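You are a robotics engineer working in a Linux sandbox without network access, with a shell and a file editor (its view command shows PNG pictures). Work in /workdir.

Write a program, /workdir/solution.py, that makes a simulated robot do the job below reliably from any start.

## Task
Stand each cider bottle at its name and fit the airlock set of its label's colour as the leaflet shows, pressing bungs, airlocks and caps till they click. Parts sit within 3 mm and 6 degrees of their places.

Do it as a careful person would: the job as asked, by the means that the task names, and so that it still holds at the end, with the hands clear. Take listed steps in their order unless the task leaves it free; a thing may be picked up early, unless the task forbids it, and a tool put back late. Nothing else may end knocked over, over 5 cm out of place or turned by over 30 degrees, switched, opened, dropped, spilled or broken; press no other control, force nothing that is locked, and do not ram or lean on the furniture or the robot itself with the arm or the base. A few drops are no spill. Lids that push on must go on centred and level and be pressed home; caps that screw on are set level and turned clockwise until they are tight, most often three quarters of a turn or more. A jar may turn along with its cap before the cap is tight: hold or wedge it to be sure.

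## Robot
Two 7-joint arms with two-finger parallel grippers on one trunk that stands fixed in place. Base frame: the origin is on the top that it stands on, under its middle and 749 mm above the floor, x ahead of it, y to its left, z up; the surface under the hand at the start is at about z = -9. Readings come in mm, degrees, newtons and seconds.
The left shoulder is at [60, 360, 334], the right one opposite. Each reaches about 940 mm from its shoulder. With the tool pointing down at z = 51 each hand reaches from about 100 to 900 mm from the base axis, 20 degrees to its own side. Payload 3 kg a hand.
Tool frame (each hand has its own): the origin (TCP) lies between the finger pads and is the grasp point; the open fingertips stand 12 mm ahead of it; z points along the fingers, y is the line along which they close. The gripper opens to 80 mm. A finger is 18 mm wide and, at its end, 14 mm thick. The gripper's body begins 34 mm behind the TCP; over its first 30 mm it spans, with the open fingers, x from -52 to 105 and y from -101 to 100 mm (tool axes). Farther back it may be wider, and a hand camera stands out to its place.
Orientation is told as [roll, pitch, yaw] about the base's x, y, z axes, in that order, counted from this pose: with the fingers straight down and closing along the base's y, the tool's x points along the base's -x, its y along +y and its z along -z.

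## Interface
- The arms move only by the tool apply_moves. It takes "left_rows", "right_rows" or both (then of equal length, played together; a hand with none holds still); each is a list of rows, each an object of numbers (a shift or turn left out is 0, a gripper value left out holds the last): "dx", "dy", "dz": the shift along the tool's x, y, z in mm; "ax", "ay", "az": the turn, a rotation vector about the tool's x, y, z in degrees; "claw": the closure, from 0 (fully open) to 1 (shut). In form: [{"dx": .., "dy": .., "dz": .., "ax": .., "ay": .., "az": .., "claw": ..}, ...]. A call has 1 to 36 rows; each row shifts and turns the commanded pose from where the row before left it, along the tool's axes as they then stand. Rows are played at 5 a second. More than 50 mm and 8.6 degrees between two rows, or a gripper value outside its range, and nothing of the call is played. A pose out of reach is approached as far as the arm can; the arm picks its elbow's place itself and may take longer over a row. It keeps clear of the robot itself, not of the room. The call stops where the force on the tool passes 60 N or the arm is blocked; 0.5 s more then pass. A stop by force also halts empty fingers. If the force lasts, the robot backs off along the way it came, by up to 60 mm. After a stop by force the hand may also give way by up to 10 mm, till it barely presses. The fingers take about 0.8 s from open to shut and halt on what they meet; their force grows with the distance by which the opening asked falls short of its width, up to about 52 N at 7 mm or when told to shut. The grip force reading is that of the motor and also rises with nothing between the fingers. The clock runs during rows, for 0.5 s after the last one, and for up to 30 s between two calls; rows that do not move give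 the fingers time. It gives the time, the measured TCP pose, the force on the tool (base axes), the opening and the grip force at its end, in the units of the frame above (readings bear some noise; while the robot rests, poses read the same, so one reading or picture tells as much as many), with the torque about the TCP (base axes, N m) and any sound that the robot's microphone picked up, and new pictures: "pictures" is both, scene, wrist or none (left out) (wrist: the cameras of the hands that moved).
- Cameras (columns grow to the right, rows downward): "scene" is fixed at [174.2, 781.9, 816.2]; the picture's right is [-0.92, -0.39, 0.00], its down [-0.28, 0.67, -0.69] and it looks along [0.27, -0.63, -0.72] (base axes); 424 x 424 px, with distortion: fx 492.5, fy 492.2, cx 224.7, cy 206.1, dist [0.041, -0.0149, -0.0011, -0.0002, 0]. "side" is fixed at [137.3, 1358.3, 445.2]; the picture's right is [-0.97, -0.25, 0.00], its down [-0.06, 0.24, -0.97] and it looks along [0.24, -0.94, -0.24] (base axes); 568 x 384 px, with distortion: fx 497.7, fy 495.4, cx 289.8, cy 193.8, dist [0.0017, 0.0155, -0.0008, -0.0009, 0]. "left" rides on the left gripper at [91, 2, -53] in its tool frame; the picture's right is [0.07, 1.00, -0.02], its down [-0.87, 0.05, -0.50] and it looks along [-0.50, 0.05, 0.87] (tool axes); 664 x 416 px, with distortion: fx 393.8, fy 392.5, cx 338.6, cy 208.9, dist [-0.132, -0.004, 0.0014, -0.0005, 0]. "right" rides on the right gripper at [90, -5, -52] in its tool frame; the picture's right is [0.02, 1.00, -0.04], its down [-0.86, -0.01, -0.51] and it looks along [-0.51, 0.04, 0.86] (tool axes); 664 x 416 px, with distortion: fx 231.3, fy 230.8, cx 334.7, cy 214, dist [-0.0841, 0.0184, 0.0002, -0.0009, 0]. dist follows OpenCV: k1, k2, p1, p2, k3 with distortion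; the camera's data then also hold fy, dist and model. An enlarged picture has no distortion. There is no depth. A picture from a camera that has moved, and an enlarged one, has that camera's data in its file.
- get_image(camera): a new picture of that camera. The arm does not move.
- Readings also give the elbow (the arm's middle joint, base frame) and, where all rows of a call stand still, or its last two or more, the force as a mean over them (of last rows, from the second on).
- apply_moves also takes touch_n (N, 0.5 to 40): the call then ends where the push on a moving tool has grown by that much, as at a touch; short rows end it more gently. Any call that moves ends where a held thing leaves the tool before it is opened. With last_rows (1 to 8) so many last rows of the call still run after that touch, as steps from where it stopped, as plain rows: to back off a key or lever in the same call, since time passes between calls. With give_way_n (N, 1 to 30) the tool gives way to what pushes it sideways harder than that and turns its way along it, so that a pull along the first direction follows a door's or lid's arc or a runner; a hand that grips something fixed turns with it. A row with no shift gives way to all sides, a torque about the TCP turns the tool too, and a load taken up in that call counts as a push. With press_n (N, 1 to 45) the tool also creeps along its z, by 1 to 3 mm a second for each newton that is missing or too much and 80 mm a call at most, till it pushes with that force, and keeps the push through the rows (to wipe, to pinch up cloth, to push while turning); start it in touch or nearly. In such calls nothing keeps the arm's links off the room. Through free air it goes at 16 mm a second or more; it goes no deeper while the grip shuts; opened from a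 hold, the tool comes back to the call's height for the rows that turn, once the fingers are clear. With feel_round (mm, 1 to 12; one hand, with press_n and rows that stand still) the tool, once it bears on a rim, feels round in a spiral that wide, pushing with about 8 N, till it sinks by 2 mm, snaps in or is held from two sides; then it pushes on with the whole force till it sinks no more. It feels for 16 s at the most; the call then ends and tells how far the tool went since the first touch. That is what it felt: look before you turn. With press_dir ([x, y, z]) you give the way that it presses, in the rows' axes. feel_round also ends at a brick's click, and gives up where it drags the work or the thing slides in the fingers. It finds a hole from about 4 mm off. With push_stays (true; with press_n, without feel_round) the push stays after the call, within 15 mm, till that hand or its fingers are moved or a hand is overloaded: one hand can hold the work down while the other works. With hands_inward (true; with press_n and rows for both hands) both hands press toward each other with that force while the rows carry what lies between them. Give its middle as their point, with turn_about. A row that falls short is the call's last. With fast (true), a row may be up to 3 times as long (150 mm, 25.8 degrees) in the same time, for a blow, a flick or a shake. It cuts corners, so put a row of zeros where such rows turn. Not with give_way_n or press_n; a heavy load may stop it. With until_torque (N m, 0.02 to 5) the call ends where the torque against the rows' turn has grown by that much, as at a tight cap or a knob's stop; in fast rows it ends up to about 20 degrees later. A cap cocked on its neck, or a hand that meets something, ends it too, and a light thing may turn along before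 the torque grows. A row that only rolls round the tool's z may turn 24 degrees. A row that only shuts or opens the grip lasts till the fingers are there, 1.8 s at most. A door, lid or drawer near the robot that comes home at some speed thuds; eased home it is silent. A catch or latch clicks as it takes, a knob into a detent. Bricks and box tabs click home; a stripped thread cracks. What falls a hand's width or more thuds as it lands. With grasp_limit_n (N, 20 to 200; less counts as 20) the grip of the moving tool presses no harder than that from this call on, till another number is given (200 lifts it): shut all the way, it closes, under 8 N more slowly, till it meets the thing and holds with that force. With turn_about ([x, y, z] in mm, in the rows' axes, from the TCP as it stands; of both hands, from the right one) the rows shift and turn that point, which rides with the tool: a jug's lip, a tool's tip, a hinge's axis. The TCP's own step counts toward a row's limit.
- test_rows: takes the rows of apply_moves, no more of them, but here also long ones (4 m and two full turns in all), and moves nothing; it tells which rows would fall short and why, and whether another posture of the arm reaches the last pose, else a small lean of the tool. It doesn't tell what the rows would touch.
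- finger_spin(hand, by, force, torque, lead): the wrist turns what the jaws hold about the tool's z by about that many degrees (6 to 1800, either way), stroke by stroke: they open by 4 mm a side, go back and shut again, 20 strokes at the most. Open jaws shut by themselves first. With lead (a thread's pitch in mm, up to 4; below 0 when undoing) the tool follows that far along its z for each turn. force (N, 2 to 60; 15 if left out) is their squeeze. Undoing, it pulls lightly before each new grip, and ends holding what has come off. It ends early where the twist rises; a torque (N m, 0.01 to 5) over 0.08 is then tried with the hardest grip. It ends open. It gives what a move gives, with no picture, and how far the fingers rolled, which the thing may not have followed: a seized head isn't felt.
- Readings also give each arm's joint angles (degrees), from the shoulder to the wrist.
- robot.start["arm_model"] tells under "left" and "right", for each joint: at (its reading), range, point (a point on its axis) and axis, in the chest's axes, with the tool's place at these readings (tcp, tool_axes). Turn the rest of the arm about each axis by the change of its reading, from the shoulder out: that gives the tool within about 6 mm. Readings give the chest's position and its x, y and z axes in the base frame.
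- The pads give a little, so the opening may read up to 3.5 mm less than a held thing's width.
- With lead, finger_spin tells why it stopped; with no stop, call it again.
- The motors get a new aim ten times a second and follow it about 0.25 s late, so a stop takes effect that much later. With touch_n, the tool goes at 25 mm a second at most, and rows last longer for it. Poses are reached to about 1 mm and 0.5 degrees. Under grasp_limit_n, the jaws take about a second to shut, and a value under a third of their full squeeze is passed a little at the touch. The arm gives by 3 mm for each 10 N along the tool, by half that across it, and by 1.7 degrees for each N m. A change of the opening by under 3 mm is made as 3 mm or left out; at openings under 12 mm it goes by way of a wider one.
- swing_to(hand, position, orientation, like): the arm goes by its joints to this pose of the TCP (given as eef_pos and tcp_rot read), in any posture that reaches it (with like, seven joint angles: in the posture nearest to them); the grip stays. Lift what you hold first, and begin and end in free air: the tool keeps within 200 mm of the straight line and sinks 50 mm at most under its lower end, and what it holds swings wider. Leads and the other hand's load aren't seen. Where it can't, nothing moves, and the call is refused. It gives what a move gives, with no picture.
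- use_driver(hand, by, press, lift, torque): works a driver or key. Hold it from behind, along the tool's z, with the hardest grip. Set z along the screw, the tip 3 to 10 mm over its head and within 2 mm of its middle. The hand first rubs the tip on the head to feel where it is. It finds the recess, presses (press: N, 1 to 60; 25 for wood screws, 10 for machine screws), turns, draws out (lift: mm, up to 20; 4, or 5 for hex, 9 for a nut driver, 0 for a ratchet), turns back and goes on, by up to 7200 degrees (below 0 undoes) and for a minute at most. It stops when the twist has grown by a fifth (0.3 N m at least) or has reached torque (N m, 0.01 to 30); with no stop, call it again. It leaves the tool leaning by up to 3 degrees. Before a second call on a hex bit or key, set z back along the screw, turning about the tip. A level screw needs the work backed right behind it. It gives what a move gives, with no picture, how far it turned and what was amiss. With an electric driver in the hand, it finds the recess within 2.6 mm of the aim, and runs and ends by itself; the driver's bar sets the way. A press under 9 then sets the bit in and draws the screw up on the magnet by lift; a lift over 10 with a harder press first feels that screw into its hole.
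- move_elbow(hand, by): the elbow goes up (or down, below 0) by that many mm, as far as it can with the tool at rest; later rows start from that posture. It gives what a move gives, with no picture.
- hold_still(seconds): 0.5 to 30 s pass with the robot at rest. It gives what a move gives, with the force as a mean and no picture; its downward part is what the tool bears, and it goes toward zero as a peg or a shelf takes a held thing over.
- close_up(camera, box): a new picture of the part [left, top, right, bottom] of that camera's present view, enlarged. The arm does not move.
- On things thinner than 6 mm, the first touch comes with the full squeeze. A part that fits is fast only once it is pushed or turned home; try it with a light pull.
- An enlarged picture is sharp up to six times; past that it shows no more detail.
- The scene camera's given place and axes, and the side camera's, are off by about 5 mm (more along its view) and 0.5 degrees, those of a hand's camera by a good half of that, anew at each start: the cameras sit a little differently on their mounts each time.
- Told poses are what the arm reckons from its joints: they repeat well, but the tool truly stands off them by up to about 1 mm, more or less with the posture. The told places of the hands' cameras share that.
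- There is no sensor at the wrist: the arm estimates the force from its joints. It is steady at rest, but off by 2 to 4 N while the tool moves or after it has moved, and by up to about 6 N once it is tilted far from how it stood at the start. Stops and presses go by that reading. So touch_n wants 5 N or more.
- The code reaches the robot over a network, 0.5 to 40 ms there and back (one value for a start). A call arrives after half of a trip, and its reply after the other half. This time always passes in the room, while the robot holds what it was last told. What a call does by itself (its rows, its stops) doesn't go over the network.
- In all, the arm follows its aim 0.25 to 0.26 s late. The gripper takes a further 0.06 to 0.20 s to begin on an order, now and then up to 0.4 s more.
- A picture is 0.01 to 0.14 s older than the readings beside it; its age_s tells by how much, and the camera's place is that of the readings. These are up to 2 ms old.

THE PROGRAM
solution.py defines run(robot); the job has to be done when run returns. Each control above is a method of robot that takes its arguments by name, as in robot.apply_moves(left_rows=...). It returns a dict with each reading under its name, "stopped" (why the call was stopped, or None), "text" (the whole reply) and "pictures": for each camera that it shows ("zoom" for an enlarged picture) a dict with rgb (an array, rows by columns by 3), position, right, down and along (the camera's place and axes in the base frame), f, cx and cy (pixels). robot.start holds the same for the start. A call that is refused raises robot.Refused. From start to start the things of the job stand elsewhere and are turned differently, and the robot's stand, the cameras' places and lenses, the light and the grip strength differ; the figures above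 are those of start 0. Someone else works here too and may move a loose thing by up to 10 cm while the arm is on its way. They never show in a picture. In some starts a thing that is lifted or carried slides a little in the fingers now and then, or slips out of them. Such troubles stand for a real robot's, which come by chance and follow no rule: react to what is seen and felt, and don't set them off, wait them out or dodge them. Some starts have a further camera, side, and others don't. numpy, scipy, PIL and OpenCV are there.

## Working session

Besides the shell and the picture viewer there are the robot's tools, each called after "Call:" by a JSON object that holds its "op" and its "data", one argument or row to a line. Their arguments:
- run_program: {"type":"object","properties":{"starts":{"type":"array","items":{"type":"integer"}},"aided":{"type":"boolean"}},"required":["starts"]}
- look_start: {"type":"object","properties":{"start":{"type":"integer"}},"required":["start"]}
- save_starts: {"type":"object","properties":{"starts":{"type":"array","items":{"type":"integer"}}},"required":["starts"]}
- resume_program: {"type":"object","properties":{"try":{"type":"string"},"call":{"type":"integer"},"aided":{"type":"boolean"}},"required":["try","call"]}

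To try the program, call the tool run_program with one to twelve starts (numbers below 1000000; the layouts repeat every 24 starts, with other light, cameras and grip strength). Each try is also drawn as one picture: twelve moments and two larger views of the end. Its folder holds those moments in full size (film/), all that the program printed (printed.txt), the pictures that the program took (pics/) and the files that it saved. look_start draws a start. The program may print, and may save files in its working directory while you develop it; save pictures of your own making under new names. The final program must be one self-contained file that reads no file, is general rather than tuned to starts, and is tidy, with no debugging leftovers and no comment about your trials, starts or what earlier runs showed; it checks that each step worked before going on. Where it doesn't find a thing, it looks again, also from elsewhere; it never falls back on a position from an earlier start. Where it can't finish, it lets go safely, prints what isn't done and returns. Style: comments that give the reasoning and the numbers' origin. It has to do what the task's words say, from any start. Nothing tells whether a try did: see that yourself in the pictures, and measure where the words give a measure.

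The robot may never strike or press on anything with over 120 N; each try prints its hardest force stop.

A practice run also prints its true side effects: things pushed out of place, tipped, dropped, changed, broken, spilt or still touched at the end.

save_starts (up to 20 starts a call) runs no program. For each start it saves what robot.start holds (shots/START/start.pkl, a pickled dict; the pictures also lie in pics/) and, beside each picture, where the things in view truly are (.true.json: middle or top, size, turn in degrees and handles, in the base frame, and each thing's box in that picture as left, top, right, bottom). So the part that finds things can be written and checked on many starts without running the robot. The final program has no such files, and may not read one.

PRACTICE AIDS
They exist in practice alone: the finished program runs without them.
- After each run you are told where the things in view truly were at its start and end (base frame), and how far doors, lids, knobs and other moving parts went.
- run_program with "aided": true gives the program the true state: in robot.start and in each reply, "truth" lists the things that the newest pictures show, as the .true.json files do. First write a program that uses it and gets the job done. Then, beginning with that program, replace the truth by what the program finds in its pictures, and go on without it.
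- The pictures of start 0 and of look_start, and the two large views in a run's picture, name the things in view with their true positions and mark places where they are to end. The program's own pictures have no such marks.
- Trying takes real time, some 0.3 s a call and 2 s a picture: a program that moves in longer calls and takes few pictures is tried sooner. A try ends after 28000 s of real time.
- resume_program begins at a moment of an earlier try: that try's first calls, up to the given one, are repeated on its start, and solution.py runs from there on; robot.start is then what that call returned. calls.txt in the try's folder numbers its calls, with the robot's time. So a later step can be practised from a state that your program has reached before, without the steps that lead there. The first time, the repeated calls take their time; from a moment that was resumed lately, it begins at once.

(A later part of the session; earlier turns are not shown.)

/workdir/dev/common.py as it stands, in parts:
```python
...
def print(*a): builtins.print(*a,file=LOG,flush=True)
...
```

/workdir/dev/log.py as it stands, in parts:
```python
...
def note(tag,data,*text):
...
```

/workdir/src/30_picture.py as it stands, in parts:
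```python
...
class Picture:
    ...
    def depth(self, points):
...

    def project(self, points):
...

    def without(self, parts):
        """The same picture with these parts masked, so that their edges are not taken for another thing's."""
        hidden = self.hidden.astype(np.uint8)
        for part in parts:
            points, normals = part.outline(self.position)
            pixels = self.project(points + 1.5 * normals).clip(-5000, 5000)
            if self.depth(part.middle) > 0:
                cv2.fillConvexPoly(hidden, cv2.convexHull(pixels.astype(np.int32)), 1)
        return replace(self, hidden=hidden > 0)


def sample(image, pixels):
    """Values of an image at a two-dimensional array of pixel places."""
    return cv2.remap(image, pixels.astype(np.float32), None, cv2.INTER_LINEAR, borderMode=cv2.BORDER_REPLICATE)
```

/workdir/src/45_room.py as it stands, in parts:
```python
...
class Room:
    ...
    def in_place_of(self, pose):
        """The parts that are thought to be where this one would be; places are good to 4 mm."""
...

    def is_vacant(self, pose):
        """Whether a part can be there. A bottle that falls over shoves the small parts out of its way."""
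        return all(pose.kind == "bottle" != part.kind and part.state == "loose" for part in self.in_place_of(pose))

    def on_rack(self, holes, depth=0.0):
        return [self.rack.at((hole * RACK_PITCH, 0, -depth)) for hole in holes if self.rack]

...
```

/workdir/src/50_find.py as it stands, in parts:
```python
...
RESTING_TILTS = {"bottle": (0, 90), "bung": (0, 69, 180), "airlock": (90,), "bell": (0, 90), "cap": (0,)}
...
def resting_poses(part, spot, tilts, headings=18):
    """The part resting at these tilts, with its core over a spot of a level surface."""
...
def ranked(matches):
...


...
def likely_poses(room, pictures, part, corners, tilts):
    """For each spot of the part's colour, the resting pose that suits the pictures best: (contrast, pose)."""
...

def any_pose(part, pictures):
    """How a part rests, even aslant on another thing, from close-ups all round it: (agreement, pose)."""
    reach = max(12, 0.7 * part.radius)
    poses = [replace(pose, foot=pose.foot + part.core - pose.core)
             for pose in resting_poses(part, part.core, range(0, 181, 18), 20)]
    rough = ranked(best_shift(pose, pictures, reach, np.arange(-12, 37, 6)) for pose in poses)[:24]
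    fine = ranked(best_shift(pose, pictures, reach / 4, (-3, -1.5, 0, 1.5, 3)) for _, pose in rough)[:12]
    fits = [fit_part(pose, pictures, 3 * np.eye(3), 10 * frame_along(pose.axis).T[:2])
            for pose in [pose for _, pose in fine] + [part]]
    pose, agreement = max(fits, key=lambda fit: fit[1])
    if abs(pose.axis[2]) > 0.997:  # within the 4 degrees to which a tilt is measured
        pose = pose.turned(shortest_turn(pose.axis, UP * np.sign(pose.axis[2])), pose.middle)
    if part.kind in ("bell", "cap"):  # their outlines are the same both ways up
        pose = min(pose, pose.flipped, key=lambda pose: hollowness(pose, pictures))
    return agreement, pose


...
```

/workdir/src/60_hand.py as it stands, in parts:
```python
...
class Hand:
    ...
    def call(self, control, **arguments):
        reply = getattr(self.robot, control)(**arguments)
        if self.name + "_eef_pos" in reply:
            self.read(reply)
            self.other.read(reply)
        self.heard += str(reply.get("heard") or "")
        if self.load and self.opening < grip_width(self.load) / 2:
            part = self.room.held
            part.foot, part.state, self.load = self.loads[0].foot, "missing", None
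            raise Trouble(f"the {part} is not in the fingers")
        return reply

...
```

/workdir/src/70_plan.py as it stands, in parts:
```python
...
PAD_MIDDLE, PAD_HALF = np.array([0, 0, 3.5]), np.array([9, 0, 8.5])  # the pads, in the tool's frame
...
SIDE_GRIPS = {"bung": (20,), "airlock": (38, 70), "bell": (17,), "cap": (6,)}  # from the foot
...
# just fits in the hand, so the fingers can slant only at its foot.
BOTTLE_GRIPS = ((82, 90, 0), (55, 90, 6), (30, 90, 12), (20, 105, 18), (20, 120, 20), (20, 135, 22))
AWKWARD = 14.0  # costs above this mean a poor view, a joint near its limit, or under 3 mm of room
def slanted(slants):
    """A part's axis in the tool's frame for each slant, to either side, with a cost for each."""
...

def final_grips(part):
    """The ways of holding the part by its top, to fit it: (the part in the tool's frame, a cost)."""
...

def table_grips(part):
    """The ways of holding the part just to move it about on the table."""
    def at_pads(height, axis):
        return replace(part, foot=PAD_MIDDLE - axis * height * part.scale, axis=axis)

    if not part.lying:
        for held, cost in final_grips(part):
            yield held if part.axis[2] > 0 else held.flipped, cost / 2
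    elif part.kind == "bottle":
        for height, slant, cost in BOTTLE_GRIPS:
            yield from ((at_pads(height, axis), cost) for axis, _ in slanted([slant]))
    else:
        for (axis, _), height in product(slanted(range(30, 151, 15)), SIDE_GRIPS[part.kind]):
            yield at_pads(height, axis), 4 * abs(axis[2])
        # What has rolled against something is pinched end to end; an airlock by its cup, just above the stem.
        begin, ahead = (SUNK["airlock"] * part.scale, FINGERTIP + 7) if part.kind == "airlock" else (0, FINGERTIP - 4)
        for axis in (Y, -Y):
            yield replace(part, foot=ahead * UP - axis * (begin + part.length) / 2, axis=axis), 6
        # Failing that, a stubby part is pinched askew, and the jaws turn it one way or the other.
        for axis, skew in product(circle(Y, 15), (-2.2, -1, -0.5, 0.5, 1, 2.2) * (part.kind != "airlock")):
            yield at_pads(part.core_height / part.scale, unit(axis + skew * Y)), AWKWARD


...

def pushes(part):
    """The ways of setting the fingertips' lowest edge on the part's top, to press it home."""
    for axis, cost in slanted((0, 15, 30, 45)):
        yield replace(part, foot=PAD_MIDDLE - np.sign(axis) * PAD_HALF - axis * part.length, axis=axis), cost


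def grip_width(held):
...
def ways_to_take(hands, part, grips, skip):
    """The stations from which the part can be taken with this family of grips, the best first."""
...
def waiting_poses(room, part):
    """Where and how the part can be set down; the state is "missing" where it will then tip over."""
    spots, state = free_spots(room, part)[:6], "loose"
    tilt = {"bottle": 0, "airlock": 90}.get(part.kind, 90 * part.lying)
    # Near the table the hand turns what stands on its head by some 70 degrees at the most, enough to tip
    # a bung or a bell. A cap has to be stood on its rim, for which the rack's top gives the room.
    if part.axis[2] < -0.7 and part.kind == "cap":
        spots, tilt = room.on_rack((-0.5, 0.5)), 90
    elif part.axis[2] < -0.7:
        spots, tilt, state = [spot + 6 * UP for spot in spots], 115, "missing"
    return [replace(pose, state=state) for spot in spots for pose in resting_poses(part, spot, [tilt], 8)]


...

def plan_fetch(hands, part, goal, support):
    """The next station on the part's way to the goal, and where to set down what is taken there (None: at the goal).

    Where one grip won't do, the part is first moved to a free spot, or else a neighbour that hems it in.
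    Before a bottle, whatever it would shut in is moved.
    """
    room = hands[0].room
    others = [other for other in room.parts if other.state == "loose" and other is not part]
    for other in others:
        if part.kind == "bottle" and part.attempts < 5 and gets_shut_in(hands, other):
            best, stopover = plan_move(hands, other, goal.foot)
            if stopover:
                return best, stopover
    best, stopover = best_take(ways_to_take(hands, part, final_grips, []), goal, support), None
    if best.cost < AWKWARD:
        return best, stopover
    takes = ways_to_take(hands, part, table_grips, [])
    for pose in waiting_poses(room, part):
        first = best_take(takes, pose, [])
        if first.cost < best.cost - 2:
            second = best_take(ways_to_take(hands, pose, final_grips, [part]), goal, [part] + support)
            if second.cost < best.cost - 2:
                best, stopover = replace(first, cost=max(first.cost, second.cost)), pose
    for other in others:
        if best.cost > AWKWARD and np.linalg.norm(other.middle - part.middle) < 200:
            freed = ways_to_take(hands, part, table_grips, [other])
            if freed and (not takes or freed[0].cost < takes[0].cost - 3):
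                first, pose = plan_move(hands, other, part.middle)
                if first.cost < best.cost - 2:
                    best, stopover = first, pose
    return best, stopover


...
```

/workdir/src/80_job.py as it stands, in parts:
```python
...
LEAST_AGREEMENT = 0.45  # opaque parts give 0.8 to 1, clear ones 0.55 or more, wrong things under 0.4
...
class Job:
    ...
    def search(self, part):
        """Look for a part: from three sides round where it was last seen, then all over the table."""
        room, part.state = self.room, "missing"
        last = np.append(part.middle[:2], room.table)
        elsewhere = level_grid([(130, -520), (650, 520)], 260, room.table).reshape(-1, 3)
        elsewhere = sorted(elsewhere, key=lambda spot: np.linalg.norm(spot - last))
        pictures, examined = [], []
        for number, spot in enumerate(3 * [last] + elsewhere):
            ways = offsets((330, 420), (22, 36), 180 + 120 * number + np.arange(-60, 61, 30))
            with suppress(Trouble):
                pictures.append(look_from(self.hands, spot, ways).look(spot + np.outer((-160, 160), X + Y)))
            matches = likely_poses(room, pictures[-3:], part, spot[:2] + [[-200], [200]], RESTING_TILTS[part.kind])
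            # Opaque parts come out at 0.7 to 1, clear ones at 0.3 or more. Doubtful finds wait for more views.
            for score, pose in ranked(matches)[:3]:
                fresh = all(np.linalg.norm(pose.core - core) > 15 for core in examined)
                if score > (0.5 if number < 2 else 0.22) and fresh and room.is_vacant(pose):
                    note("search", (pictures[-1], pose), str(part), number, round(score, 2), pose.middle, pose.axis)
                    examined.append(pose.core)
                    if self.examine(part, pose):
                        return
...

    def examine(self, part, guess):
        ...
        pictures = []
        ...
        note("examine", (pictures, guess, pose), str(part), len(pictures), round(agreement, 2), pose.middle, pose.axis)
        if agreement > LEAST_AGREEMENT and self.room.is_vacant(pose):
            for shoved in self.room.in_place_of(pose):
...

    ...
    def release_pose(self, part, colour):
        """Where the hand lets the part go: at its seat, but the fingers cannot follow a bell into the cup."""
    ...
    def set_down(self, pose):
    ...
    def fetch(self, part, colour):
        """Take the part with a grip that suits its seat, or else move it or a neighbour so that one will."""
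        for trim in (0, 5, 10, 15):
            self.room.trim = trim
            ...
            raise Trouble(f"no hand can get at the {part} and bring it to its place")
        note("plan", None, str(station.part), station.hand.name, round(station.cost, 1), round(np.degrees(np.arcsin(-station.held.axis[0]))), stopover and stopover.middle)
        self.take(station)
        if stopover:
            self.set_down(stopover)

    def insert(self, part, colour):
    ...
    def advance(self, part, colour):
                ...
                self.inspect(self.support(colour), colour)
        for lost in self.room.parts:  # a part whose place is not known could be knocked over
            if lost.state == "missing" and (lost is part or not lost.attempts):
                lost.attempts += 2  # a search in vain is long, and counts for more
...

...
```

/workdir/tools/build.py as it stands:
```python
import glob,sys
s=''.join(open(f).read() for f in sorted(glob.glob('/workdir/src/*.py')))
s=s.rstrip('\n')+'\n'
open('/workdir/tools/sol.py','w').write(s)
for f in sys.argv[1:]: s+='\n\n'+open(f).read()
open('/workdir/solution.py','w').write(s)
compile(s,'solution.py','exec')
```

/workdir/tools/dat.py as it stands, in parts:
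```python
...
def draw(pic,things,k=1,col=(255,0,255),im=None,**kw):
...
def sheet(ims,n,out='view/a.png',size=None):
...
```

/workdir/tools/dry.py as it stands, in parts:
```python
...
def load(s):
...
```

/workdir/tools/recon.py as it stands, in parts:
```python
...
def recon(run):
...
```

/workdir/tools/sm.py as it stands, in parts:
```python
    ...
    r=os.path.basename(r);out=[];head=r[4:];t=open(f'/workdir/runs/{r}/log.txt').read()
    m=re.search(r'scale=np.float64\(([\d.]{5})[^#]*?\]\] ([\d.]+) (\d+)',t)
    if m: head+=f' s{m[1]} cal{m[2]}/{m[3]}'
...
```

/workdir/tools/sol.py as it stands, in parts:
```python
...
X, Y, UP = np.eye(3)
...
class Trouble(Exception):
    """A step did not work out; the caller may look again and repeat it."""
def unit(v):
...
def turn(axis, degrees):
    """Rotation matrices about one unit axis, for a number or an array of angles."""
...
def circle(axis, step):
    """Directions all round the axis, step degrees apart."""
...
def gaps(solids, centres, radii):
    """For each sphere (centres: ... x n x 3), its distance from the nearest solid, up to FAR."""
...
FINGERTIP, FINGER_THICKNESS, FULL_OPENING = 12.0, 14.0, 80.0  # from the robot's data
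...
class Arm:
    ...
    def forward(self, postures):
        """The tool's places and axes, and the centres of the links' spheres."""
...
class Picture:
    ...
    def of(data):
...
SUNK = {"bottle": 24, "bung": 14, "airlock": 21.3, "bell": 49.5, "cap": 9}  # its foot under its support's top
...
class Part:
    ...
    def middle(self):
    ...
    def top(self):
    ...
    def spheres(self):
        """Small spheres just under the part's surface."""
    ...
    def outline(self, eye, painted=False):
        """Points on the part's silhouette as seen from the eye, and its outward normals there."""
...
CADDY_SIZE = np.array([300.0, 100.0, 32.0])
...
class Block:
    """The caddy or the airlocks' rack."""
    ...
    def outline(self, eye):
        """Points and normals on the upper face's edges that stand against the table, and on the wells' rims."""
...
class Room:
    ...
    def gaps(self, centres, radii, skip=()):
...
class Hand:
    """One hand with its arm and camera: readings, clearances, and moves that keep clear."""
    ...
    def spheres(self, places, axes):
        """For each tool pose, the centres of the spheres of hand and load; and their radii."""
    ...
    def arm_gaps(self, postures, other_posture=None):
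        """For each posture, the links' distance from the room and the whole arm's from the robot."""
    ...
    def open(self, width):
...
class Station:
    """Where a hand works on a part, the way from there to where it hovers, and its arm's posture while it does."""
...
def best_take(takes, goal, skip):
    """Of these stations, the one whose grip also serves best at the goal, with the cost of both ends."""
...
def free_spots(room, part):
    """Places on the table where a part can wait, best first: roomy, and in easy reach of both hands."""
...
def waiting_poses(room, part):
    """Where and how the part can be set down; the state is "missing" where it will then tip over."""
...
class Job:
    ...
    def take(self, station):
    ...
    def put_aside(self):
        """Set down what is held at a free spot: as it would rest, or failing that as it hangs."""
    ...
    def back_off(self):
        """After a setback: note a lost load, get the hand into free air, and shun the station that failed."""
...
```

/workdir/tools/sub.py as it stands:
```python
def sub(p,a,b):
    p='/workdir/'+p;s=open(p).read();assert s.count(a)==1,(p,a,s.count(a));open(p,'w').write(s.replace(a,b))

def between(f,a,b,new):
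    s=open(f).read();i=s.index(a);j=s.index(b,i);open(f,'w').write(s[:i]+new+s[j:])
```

```bash
cd /workdir && python3 - <<'E'
import sys; sys.path.insert(0,'tools')
from sub import sub,between
between('src/70_plan.py','def table_grips(part):','def pushes(part):','''def between_pads(part, height, axis):
    return replace(part, foot=PAD_MIDDLE - axis * height, axis=axis)


def table_grips(part):
    """The ways of holding the part just to move it about on the table."""
    if not part.lying:
        for held, cost in final_grips(part):
            yield held if part.axis[2] > 0 else held.flipped, cost / 2
    elif part.kind == "bottle":
        for height, slant, cost in BOTTLE_GRIPS:
            for axis, _ in slanted([slant]):
                yield between_pads(part, height * part.scale, axis), cost
    else:
        for (axis, _), height in product(slanted(range(45, 136, 15)), SIDE_GRIPS[part.kind]):
            yield between_pads(part, height * part.scale, axis), 4 * abs(axis[2])
        # What has rolled against something is pinched end to end; an airlock by its cup, just above the stem.
        begin, ahead = (SUNK["airlock"] * part.scale, FINGERTIP + 7) if part.kind == "airlock" else (0, FINGERTIP - 4)
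        for axis in (Y, -Y):
            yield replace(part, foot=ahead * UP - axis * (begin + part.length) / 2, axis=axis), 6


def rough_grips(part):
    """The same and, for a tight spot, grips with the pads' very edge, or askew so that the jaws turn a stubby part."""
    grips = list(table_grips(part))
    if part.lying and part.kind in ("bung", "bell"):
        skews = np.tan(np.radians(np.linspace(-66, 66, 7)))
        grips += [(between_pads(part, part.length / 2, unit(axis + skew * Y)), 8)
                  for axis, skew in product(circle(Y, 15), skews)]
    for (held, cost), aside in product(grips, (0, -7, 7)):  # 2 mm short of the edge
        yield replace(held, foot=held.foot + aside * X), cost + abs(aside)


''')
sub('src/70_plan.py','(20, 105, 18), (20, 120, 20), (20, 135, 22))','(20, 105, 26), (20, 120, 28), (20, 135, 30))')
sub('src/70_plan.py','''    tilt = {"bottle": 0, "airlock": 90}.get(part.kind, 90 * part.lying)
''','''    tilts = {"bottle": [0] + [90] * int(part.lying), "airlock": [90]}.get(part.kind, [90 * part.lying])
''')
sub('src/70_plan.py','spots, tilt = room.on_rack((-0.5, 0.5)), 90','spots, tilts = room.on_rack((-0.5, 0.5)), [90]')
sub('src/70_plan.py','spots, tilt, state = [spot + 6 * UP for spot in spots], 115, "missing"','spots, tilts, state = [spot + 6 * UP for spot in spots], [115], "missing"')
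sub('src/70_plan.py','resting_poses(part, spot, [tilt], 8)','resting_poses(part, spot, tilts, 8)')
sub('src/70_plan.py','def plan_fetch(hands, part, goal, support):','def plan_fetch(hands, part, goal, support, grips):')
sub('src/70_plan.py','''    Where one grip won't do, the part is first moved to a free spot, or else a neighbour that hems it in.
    Before a bottle, whatever it would shut in is moved.
''','''    Where one grip won't do, the part is first moved to a free spot with one of the given grips, or else
    a neighbour that hems it in. Before a bottle, whatever it would shut in is moved.
''')
sub('src/70_plan.py','''        return best, stopover
    takes = ways_to_take(hands, part, table_grips, [])
''','''        return best, stopover
    takes = ways_to_take(hands, part, grips, [])
''')
sub('src/70_plan.py','freed = ways_to_take(hands, part, table_grips, [other])','freed = ways_to_take(hands, part, grips, [other])')
between('src/80_job.py','        for trim in (0, 5, 10, 15):','        note("plan"','''        goal = self.release_pose(part, colour)
        for trim, grips in ((0, table_grips), (5, table_grips), (10, rough_grips), (15, rough_grips)):
            self.room.trim = trim
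            station, stopover = plan_fetch(self.hands, part, goal, self.stacks[colour], grips)
            if station.cost < np.inf:
                break
        else:
            part.attempts += 3  # it is hardly worth many more
            self.search(part)  # but it may lie otherwise than it seemed to
            raise Trouble(f"no hand can get at the {part} and bring it to its place")
''')
sub('src/80_job.py','''            self.set_down(stopover)
''','''            self.set_down(replace(stopover, state="missing") if grips is rough_grips else stopover)
''')
sub('src/60_hand.py','self.opening < grip_width(self.load) / 2:','self.opening < min(grip_width(self.load) / 2, self.load.radius):')
between('src/45_room.py','    def is_vacant','    def on_rack','''    def is_vacant(self, pose, shoving=False):
        """Whether a part can be there. One that is shoving, as a falling bottle is, pushes small parts aside."""
        return all((shoving or pose.kind == "bottle") and part.kind != "bottle" and part.state == "loose"
                   and np.linalg.norm(part.core - pose.core) > 8 for part in self.in_place_of(pose))

''')
between('src/30_picture.py','    def without(self, parts):','def sample(','''    def silhouettes(self, parts):
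        """The pixels that show these parts, and 1.5 mm round them."""
        mask = np.zeros(self.rgb.shape[:2], np.uint8)
        for part in parts:
            points, normals = part.outline(self.position)
            pixels = self.project(points + 1.5 * normals).clip(-5000, 5000)
            if self.depth(part.middle) > 0:
                cv2.fillConvexPoly(mask, cv2.convexHull(pixels.astype(np.int32)), 1)
        return mask > 0

    def without(self, parts):
        """The same picture with these parts masked, so that their edges are not taken for another thing's."""
        return replace(self, hidden=self.hidden | self.silhouettes(parts))

    def painted_over(self, parts):
        """The same picture with these parts as grey as the table, so that what touches them stands out."""
        return replace(self, rgb=np.where(self.silhouettes(parts)[..., None], np.uint8(np.median(self.rgb)), self.rgb))


''')
sub('src/50_find.py','''def any_pose(part, pictures):''','''def strays(room, pictures, part, spot):
    """What may be the part within 200 mm of a spot, resting in any way; the best first: (contrast, pose).

    One that touches another part of its colour makes a single spot with it, unless that one is painted over.
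    """
    known = [other for other in room.parts if other in room.things]
    return ranked((score, pose) for shown in (pictures, [picture.painted_over(known) for picture in pictures])
                  for score, pose in likely_poses(room, shown, part, spot[:2] + [[-200], [200]], RESTING_TILTS[part.kind])
                  if room.is_vacant(pose, shoving=shown is not pictures))


def any_pose(part, pictures):''')
between('src/80_job.py','            matches = likely_poses(room, pictures[-3:]','                    note("search"','''            # Opaque parts come out at 0.7 to 1, clear ones at 0.3 or more. Doubtful finds wait for more views.
            for score, pose in strays(room, pictures[-3:], part, spot)[:4]:
                fresh = all(np.linalg.norm(pose.core - core) > 15 for core in examined)
                if score > (0.5 if number < 2 else 0.22) and fresh:
''')
sub('src/80_job.py','if agreement > LEAST_AGREEMENT and self.room.is_vacant(pose):','if agreement > LEAST_AGREEMENT and self.room.is_vacant(pose, shoving=agreement > 0.6):')
sub('src/80_job.py','''        for lost in self.room.parts:  # a part whose place is not known could be knocked over
''','''        # A part whose place is not known could be knocked over. Finding one may show that it has shoved another.
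        for lost in 2 * self.room.parts:
''')
E
python3 tools/final.py | grep -v once; python3 tools/build.py dev/common.py dev/log.py; sed -n 1,60p tools/dat.py; cat runs/039_start4035/pics/456_zoom.json | head -c 600; grep -n "def truth_things" -A22 dev/common.py
```

```text
long 1000 122 for score, pose in likely_poses(room, shown, part, spot[:2] 
2193 lines
import sys,pickle,time;sys.path.insert(0,'/workdir/tools')
from sol import *
def unpack(d):
    d=dict(d);d['rgb']=cv2.imdecode(d['rgb'],1);d['hidden']=cv2.imdecode(d['hidden'],0)>0;return Picture(**d)
COL={'apple':'green','pear':'yellow','cherry':'red'}
def truth_things(th):
    parts=[];caddy=None;other=[]
    C=[t for t in th if 'caddy' in t['name']][0];s=C['size'][0]/300
    caddy=Block(CADDY_SIZE,np.array(C['centre'])+16*s*UP,C['yaw'],s)
    for t in th:
        n=t['name'];w=n.split()
        if n.endswith('cider bottle'): kind,col='bottle',COL[w[0]]
        elif w[-1] in('bung','cap','airlock'): kind,col=w[-1],w[0]
        elif w[-1]=='bell': kind,col='bell','white'
        else:
            if 'caddy' not in n: other.append(t)
            continue
        ax=turn(UP,t['yaw'])@turn(Y,-t.get('tilt',0))@UP
        p=Part(kind,col,np.zeros(3),ax,s,'loose');p.foot=np.array(t['centre'])-ax*p.length/2;parts.append(p)
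    return caddy,parts,other
def hmap(P,cell=5):
    H=np.full((1100//cell,1700//cell),-99.)
    i=((1000-P[:,0])/cell).astype(int);j=((850-P[:,1])/cell).astype(int);k=(i>=0)&(i<H.shape[0])&(j>=0)&(j<H.shape[1])&(P[:,2]>-60)
    np.maximum.at(H,(i[k],j[k]),P[k,2]);im=cv2.applyColorMap(np.clip((H+30)/400*255,0,255).astype(np.uint8),cv2.COLORMAP_TURBO);im[H<-90]=0;return im
def draw(pic,things,k=1,col=(255,0,255),im=None,**kw):
    if im is None: im=cv2.resize(pic.rgb[:,:,::-1],None,fx=k,fy=k,interpolation=cv2.INTER_CUBIC if k>1 else cv2.INTER_AREA)
    for t in things:
        P=t.outline(pic.position,**kw)[0];P=P[pic.depth(P)>20]
        for u in (pic.project(P)+.5)*k-.5:
            if 0<=u[0]<im.shape[1]-1 and 0<=u[1]<im.shape[0]-1: im[int(round(u[1])),int(round(u[0]))]=col
    return im
def sheet(ims,n,out='view/a.png',size=None):
    if size: ims=[cv2.resize(i,None,fx=min(size[0]/i.shape[1],size[1]/i.shape[0]),fy=min(size[0]/i.shape[1],size[1]/i.shape[0]),interpolation=cv2.INTER_AREA) for i in ims]
    h=max(i.shape[0] for i in ims);w=max(i.shape[1] for i in ims);R=(len(ims)+n-1)//n
    M=np.zeros((R*h,n*w,3),np.uint8)
    for i,im in enumerate(ims): M[i//n*h:i//n*h+im.shape[0],i%n*w:i%n*w+im.shape[1]]=im
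    cv2.imwrite(out,M)
def big(x):
    if isinstance(x,(tuple,list)):
        if len(x)==2 and isinstance(x[0],str):
            if x[0]=='Picture': return unpack(x[1])
            if x[0]=='Part': return Part(**{k:v for k,v in x[1].items() if k in Part.__dataclass_fields__})
            if x[0]=='Block': return Block(**{**x[1],'size':CADDY_SIZE if x[1]['size'][0]>250 else RACK_SIZE})
        return [big(v) for v in x]
    return x
def notes(run): return pickle.load(open(f'/workdir/runs/{run}/notes.pkl','rb'))
def label(im,t): im=np.ascontiguousarray(im);cv2.putText(im,t,(4,22),0,0.8,(255,0,255),2);return im
np.set_printoptions(precision=2,suppress=True,linewidth=200)
def handed(V): return [v if isinstance(v,Picture) else replace(v[1],hand=v[0]) for v in V]
{"position": [174.0, -34.5, 386.2], "right": [0.8626, 0.5059, -0.0037], "down": [0.4707, -0.7998, 0.3725], "along": [0.1855, -0.3231, -0.928], "f": 634.5, "cx": 314.8, "cy": 211.9, "age_s": 0.032}
```

```bash
cd /workdir && python3 - <<'E'
import sys; sys.path.insert(0,'tools')
from sub import sub,between
between('src/50_find.py','    known = [other for other in room.parts if other in room.things]','def any_pose','''    painted = [picture.painted_over([other for other in room.parts if other in room.things]) for picture in pictures]
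    corners, tilts = spot[:2] + [[-200], [200]], RESTING_TILTS[part.kind]
    return ranked(match for shown in (pictures, painted) for match in likely_poses(room, shown, part, corners, tilts)
                  if room.is_vacant(match[1], shoving=shown is painted))


''')
sub('src/80_job.py','strays(room, pictures[-3:], part, spot)[:4]:','strays(room, pictures[-3:], part, spot):')
sub('src/80_job.py','else 0.22) and fresh:','else 0.22) and fresh and len(examined) < 2 * len(pictures):')
E
python3 tools/final.py | grep -v once; python3 tools/build.py dev/common.py dev/log.py; cat > tools/t_stray.py <<'E'
from state import *
import json,glob
run=[r for r in sorted(glob.glob('runs/03[4-7]_*')) if int(r.split('start')[1])%24==4035%24][-1][5:]
room,L,R,views,N=recon(run);print(run,room.table)
s=0.945;room.table=-3.2;room.caddy=Block(CADDY_SIZE,np.array([283,86,27.]),-92,s)
def P(kind,col,c,axis=UP,state='loose'):
    p=Part(kind,col,np.zeros(3),axis,s,state);p.foot=np.array(c,float)-axis*p.length/2;return p
room.parts=[P('bottle','red',(281,-8,75),state='fitted'),P('bottle','yellow',(284,86,75),state='fitted'),P('cap','red',(286,-241,2)),P('cap','green',(197,-229,2)),P('airlock','red',(368,-117,12),turn(UP,66+90.)@X)]
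def pic(n):
    d=json.load(open(f'runs/039_start4035/pics/{n}_zoom.json'));d['rgb']=cv2.imread(f'runs/039_start4035/pics/{n}_zoom.png')[:,:,::-1];p=Picture.of(d);return replace(p,hidden=np.zeros(p.rgb.shape[:2],bool))
V=[pic(n) for n in(456,478,481)];part=P('bung','red',(252,-170,9),state='missing')
for k in(1,2,3):
    t=time.time();S=strays(room,V[:k],part,np.array([252,-170,room.table]));print(k,round(time.time()-t,1),[(round(a,2),p.middle.round(),p.axis.round(1)) for a,p in S[:4]])
sheet([draw(v.painted_over(room.parts),[S[0][1]]) for v in V[:2]],2)
E
python3 tools/t_stray.py | sed 's/np.float64//g; s/array//g'
```

```text
2193 lines
036_start3027 -3.9664351498867667
1 0.8 [((0.66), ([ 260., -232.,    9.]), ([ 0.,  0., -1.])), ((0.55), ([336.,   6.,   9.]), ([0., 0., 1.])), ((0.44), ([ 296., -245.,    9.]), ([-0. ,  0.9,  0.4])), ((0.34), ([388., -93.,   9.]), ([0., 0., 1.]))]
2 1.0 [((0.7), ([ 260., -232.,    9.]), ([ 0.,  0., -1.])), ((0.45), ([207.,  28.,   9.]), ([-0.3, -0.9,  0.4])), ((0.34), ([389., -93.,   9.]), ([0., 0., 1.])), ((0.28), ([337.,   5.,   9.]), ([0., 0., 1.]))]
3 1.4 [((0.71), ([ 260., -232.,    9.]), ([ 0.,  0., -1.])), ((0.45), ([207.,  28.,   9.]), ([-0.3, -0.9,  0.4])), ((0.35), ([389., -93.,   9.]), ([0., 0., 1.])), ((0.29), ([ 301., -247.,    9.]), ([0.4, 0.8, 0.4]))]
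```

View /workdir/view/a.png

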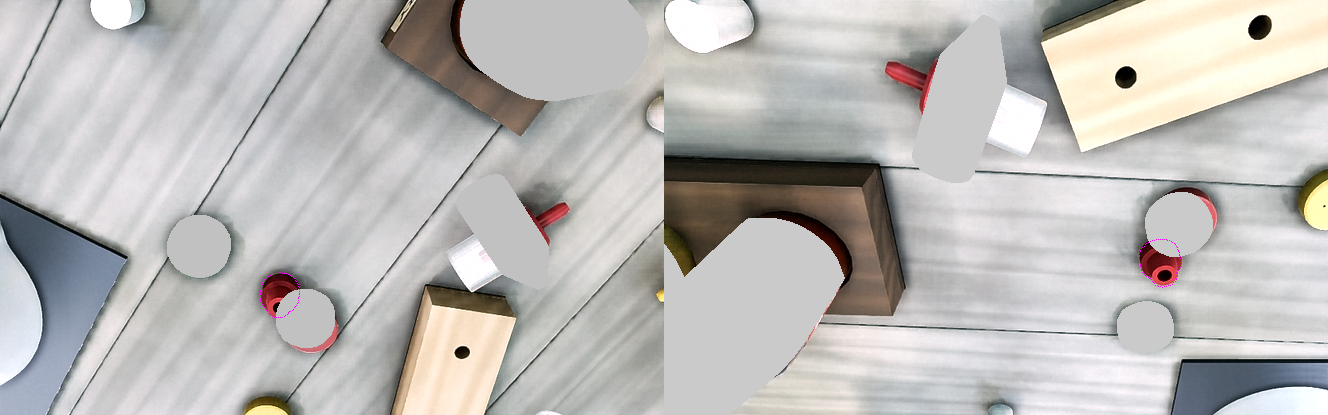

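```bash
cd /workdir && cat > dev/rough.py <<'E'
# practice only: lay parts down, then move them with a forced last-resort grip, then do the job
_look_round=Job.look_round
def look_round(self):
    _look_round(self);room,hands=self.room,self.hands;rng=np.random.default_rng(int(abs(room.caddy.top[0])*10))
    def shift(part,grips,poses):
        takes=ways_to_take(hands,part,grips,[])
        station,pose=min([(Station(np.inf),None)]+[(best_take(takes,pose,[]),pose) for pose in poses],key=lambda m:m[0].cost)
        if pose is None: raise Trouble('TEST has no plan')
        print('TEST',part,'axis',station.held.axis.round(2),'core',(station.held.core-PAD_MIDDLE).round(),'z',station.axes[:,2].round(2),'to',pose.axis.round(1))
        self.take(station);print('TEST opening',station.hand.opening);self.set_down(replace(pose,state='missing'));self.search(part)
        print('TEST off by',(part.middle-pose.middle).round(),part.axis.round(1))
    for kind,n in(('bottle',2),('bung',2),('bell',2),('cap',1)):
        for part in [p for p in room.parts if p.kind==kind][:n]:
            try:
                lying=[pose for spot in free_spots(room,part)[:3] for pose in resting_poses(part,spot,[90],8)]
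                if kind=='bottle':
                    keep=Hand.travel_gaps
                    def loose(h,postures):
                        places,axes,_=h.arm.forward(postures);s,r=h.spheres(places,axes)
                        return np.minimum(np.minimum(room.gaps(s,r),s[...,2]-r-room.table).min(1),h.arm_gaps(postures))
                    Hand.travel_gaps=loose
                    try: shift(part,lambda p:[(between_pads(p,82*p.scale,a),0) for a,_ in slanted([90])],lying)
                    finally: Hand.travel_gaps=keep
                    c=rng.choice([6,12,26,28,30]);pick=lambda p:[g for g in table_grips(p) if g[1]==c]
                else:
                    if kind!='cap': shift(part,table_grips,lying)
                    G=[(h,0) for h,c in rough_grips(part) if c>=7 and (kind=='cap' or .3<abs(h.axis[1])<.95)];G=[G[i] for i in rng.permutation(len(G))[:3 if kind=='cap' else 12]];pick=lambda p:G
                shift(part,pick,[q for q in waiting_poses(room,part) if np.linalg.norm(q.middle-part.middle)>80])
            except self.setbacks as e:
                print('TEST setback',part,e);self.back_off()
                with suppress(*self.setbacks):
                    if room.held: self.put_aside()
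                    if part.state=='missing': self.search(part)
Job.look_round=look_round
E
python3 tools/build.py dev/common.py dev/log.py dev/rough.py
```

```text
(no output)
```

Call:
{"op": "run_program", "data": {
  "starts": [5017,5018,5024,5025],
  "aided": true
}}

```text
start 5017: the program ran to its end; ended at 1728 s after 1411 calls; force stops 0; side effects: none; picture: runs/040_start5017/film.png
truly, at the start (base frame, mm): bottle caddy middle [232.0, 139.0, 15.0], turned -96.0 degrees; apple cider bottle middle [328.0, 431.0, 73.0], turned -54.0 degrees; airlock bell middle [495.0, 67.0, 16.0], turned 104.0 degrees; pear cider bottle middle [526.0, 333.0, 73.0], turned -71.0 degrees; airlock bell middle [178.0, -122.0, 16.0], turned -101.0 degrees; cherry cider bottle middle [254.0, 475.0, 73.0], turned 75.0 degrees; airlock bell middle [219.0, -225.0, 16.0], turned -117.0 degrees; green bung middle [347.0, -98.0, 12.0], turned -111.0 degrees; green airlock middle [473.0, -321.0, 15.0], turned -158.0 degrees; green airlock cap middle [342.0, -220.0, 5.0], turned -68.0 degrees; yellow bung middle [340.0, 93.0, 12.0], turned 158.0 degrees; yellow airlock middle [483.0, -132.0, 15.0], turned 70.0 degrees; yellow airlock cap middle [286.0, -367.0, 5.0], turned -120.0 degrees; red bung middle [454.0, 16.0, 12.0], turned -130.0 degrees; red airlock middle [519.0, -238.0, 15.0], turned -45.0 degrees; red airlock cap middle [138.0, -215.0, 5.0], turned -146.0 degrees
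truly, at the end (base frame, mm): bottle caddy middle [191.0, 74.0, 15.0], turned -96.0 degrees; apple cider bottle middle [201.0, 172.0, 80.0], turned -72.0 degrees; airlock bell middle [191.0, 76.0, 195.0], turned 162.0 degrees; pear cider bottle middle [189.0, 75.0, 80.0], turned -121.0 degrees; airlock bell middle [201.0, 173.0, 195.0], turned -113.0 degrees; cherry cider bottle middle [180.0, -22.0, 80.0], turned -1.0 degrees; airlock bell middle [179.0, -22.0, 195.0], turned -178.0 degrees; green bung middle [201.0, 172.0, 153.0], turned -133.0 degrees; green airlock middle [201.0, 172.0, 186.0], turned -11.0 degrees; green airlock cap middle [201.0, 172.0, 224.0], turned -125.0 degrees; yellow bung middle [189.0, 75.0, 153.0], turned 51.0 degrees; yellow airlock middle [189.0, 75.0, 186.0], turned 9.0 degrees; yellow airlock cap middle [189.0, 75.0, 224.0], turned 114.0 degrees; red bung middle [180.0, -22.0, 153.0], turned -70.0 degrees; red airlock middle [180.0, -22.0, 186.0], turned 40.0 degrees; red airlock cap middle [180.0, -22.0, 224.0], turned 116.0 degrees
solution.py:1978: UserWarning: Gimbal lock detected. Setting third angle to zero since it is not possible to uniquely determine all angles.
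  hand.swing(station.posture)

start 5018: the program ran to its end; ended at 1897 s after 1539 calls; force stops 0; side effects: none; picture: runs/040_start5018/film.png
truly, at the start (base frame, mm): bottle caddy middle [196.0, 151.0, 14.0], turned -174.0 degrees; apple cider bottle middle [227.0, 301.0, 72.0], turned 97.0 degrees; airlock bell middle [550.0, 267.0, 15.0], turned -164.0 degrees; pear cider bottle middle [350.0, 423.0, 72.0], turned -104.0 degrees; airlock bell middle [389.0, 35.0, 15.0], turned -81.0 degrees; cherry cider bottle middle [400.0, 211.0, 72.0], turned -99.0 degrees; airlock bell middle [567.0, -93.0, 15.0], turned -81.0 degrees; green bung middle [364.0, -121.0, 11.0], turned -56.0 degrees; green airlock middle [325.0, -430.0, 15.0], turned 24.0 degrees; green airlock cap middle [300.0, -200.0, 5.0], turned 103.0 degrees; yellow bung middle [242.0, -127.0, 11.0], turned 115.0 degrees; yellow airlock middle [443.0, -67.0, 15.0], turned -22.0 degrees; yellow airlock cap middle [236.0, -309.0, 5.0], turned -95.0 degrees; red bung middle [221.0, -197.0, 11.0], turned -107.0 degrees; red airlock middle [370.0, -235.0, 15.0], turned 36.0 degrees; red airlock cap middle [91.0, -228.0, 5.0], turned -160.0 degrees
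truly, at the end (base frame, mm): bottle caddy middle [196.0, 152.0, 14.0], turned -174.0 degrees; apple cider bottle middle [294.0, 162.0, 80.0], turned 96.0 degrees; airlock bell middle [293.0, 163.0, 194.0], turned 162.0 degrees; pear cider bottle middle [195.0, 152.0, 80.0], turned -1.0 degrees; airlock bell middle [195.0, 151.0, 194.0], turned 49.0 degrees; cherry cider bottle middle [100.0, 143.0, 80.0], turned -118.0 degrees; airlock bell middle [100.0, 141.0, 194.0], turned 30.0 degrees; green bung middle [294.0, 162.0, 152.0], turned -152.0 degrees; green airlock middle [294.0, 162.0, 184.0], turned -30.0 degrees; green airlock cap middle [294.0, 162.0, 222.0], turned -157.0 degrees; yellow bung middle [195.0, 152.0, 152.0], turned 50.0 degrees; yellow airlock middle [195.0, 152.0, 184.0], turned -40.0 degrees; yellow airlock cap middle [195.0, 152.0, 222.0], turned 155.0 degrees; red bung middle [100.0, 143.0, 152.0], turned -37.0 degrees; red airlock middle [100.0, 143.0, 184.0], turned -80.0 degrees; red airlock cap middle [100.0, 143.0, 222.0], turned 60.0 degrees
solution.py:1978: UserWarning: Gimbal lock detected. Setting third angle to zero since it is not possible to uniquely determine all angles.
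  hand.swing(station.posture)

start 5024: the program ran to its end; ended at 5725 s after 4574 calls; force stops 3, the hardest at 60 N; side effects: al apple on the floor; porch can was pushed out of place; al apple was dropped, not set down; picture: runs/040_start5024/film.png
truly, at the start (base frame, mm): bottle caddy middle [322.0, 197.0, 10.0], turned -92.0 degrees; apple cider bottle middle [283.0, 591.0, 66.0], turned -29.0 degrees; airlock bell middle [164.0, -63.0, 11.0], turned 95.0 degrees; pear cider bottle middle [288.0, 394.0, 66.0], turned -142.0 degrees; airlock bell middle [456.0, 152.0, 11.0], turned -113.0 degrees; cherry cider bottle middle [411.0, 422.0, 66.0], turned -159.0 degrees; airlock bell middle [105.0, 90.0, 11.0], turned 56.0 degrees; green bung middle [219.0, -96.0, 7.0], turned 18.0 degrees; green airlock middle [585.0, -106.0, 10.0], turned -156.0 degrees; green airlock cap middle [262.0, -260.0, 0.0], turned 46.0 degrees; yellow bung middle [188.0, 105.0, 7.0], turned 67.0 degrees; yellow airlock middle [384.0, -34.0, 10.0], turned 82.0 degrees; yellow airlock cap middle [323.0, -153.0, 0.0], turned 126.0 degrees; red bung middle [334.0, -47.0, 7.0], turned -80.0 degrees; red airlock middle [554.0, -6.0, 10.0], turned 125.0 degrees; red airlock cap middle [143.0, -201.0, 0.0], turned -1.0 degrees
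truly, at the end (base frame, mm): bottle caddy middle [322.0, 197.0, 10.0], turned -92.0 degrees; apple cider bottle middle [261.0, -714.0, -696.0], turned -156.0 degrees; airlock bell middle [319.0, 102.0, 186.0], turned -33.0 degrees; pear cider bottle middle [322.0, 197.0, 74.0], turned -169.0 degrees; airlock bell middle [439.0, 122.0, 5.0], turned -45.0 degrees; cherry cider bottle middle [318.0, 102.0, 74.0], turned 4.0 degrees; airlock bell middle [324.0, 197.0, 186.0], turned 108.0 degrees; green bung middle [401.0, -278.0, 7.0], turned 1.0 degrees; green airlock middle [585.0, -106.0, 10.0], turned -156.0 degrees; green airlock cap middle [321.0, -361.0, 0.0], turned 47.0 degrees; yellow bung middle [322.0, 197.0, 145.0], turned 69.0 degrees; yellow airlock middle [322.0, 197.0, 177.0], turned 94.0 degrees; yellow airlock cap middle [322.0, 197.0, 214.0], turned 155.0 degrees; red bung middle [318.0, 102.0, 145.0], turned -87.0 degrees; red airlock middle [318.0, 102.0, 177.0], turned -21.0 degrees; red airlock cap middle [318.0, 102.0, 214.0], turned -81.0 degrees
solution.py:1978: UserWarning: Gimbal lock detected. Setting third angle to zero since it is not possible to uniquely determine all angles.
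  hand.swing(station.posture)

start 5025: the program ran to its end; ended at 2612 s after 2137 calls; force stops 0; side effects: al pear bung on the floor; picture: runs/040_start5025/film.png
truly, at the start (base frame, mm): bottle caddy middle [319.0, 71.0, 9.0], turned -94.0 degrees; apple cider bottle middle [264.0, 334.0, 65.0], turned 162.0 degrees; airlock bell middle [343.0, 318.0, 10.0], turned 118.0 degrees; pear cider bottle middle [469.0, 236.0, 65.0], turned -153.0 degrees; airlock bell middle [400.0, -38.0, 10.0], turned 59.0 degrees; cherry cider bottle middle [360.0, 468.0, 65.0], turned -48.0 degrees; airlock bell middle [456.0, -254.0, 10.0], turned 156.0 degrees; green bung middle [156.0, -31.0, 6.0], turned -99.0 degrees; green airlock middle [434.0, -377.0, 10.0], turned 143.0 degrees; green airlock cap middle [287.0, -229.0, -1.0], turned -149.0 degrees; yellow bung middle [246.0, -153.0, 6.0], turned -95.0 degrees; yellow airlock middle [538.0, -172.0, 10.0], turned 29.0 degrees; yellow airlock cap middle [208.0, -235.0, -1.0], turned -124.0 degrees; red bung middle [450.0, 165.0, 6.0], turned 31.0 degrees; red airlock middle [363.0, -212.0, 42.0], turned -71.0 degrees; red airlock cap middle [34.0, -209.0, -1.0], turned -86.0 degrees
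truly, at the end (base frame, mm): bottle caddy middle [319.0, 71.0, 9.0], turned -94.0 degrees; apple cider bottle middle [324.0, 167.0, 73.0], turned 129.0 degrees; airlock bell middle [323.0, 167.0, 185.0], turned -110.0 degrees; pear cider bottle middle [319.0, 71.0, 73.0], turned 61.0 degrees; airlock bell middle [311.0, -24.0, 185.0], turned 50.0 degrees; cherry cider bottle middle [312.0, -24.0, 73.0], turned -152.0 degrees; airlock bell middle [515.0, -262.0, 4.0], turned 45.0 degrees; green bung middle [324.0, 167.0, 144.0], turned 150.0 degrees; green airlock middle [324.0, 167.0, 176.0], turned -83.0 degrees; green airlock cap middle [324.0, 167.0, 213.0], turned 21.0 degrees; yellow bung middle [640.0, -104.0, -713.0], turned 118.0 degrees; yellow airlock middle [538.0, -172.0, 10.0], turned 29.0 degrees; yellow airlock cap middle [208.0, -235.0, -1.0], turned -124.0 degrees; red bung middle [312.0, -24.0, 144.0], turned -51.0 degrees; red airlock middle [312.0, -24.0, 176.0], turned 19.0 degrees; red airlock cap middle [312.0, -24.0, 213.0], turned -166.0 degrees
solution.py:1978: UserWarning: Gimbal lock detected. Setting third angle to zero since it is not possible to uniquely determine all angles.
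  hand.swing(station.posture)
```

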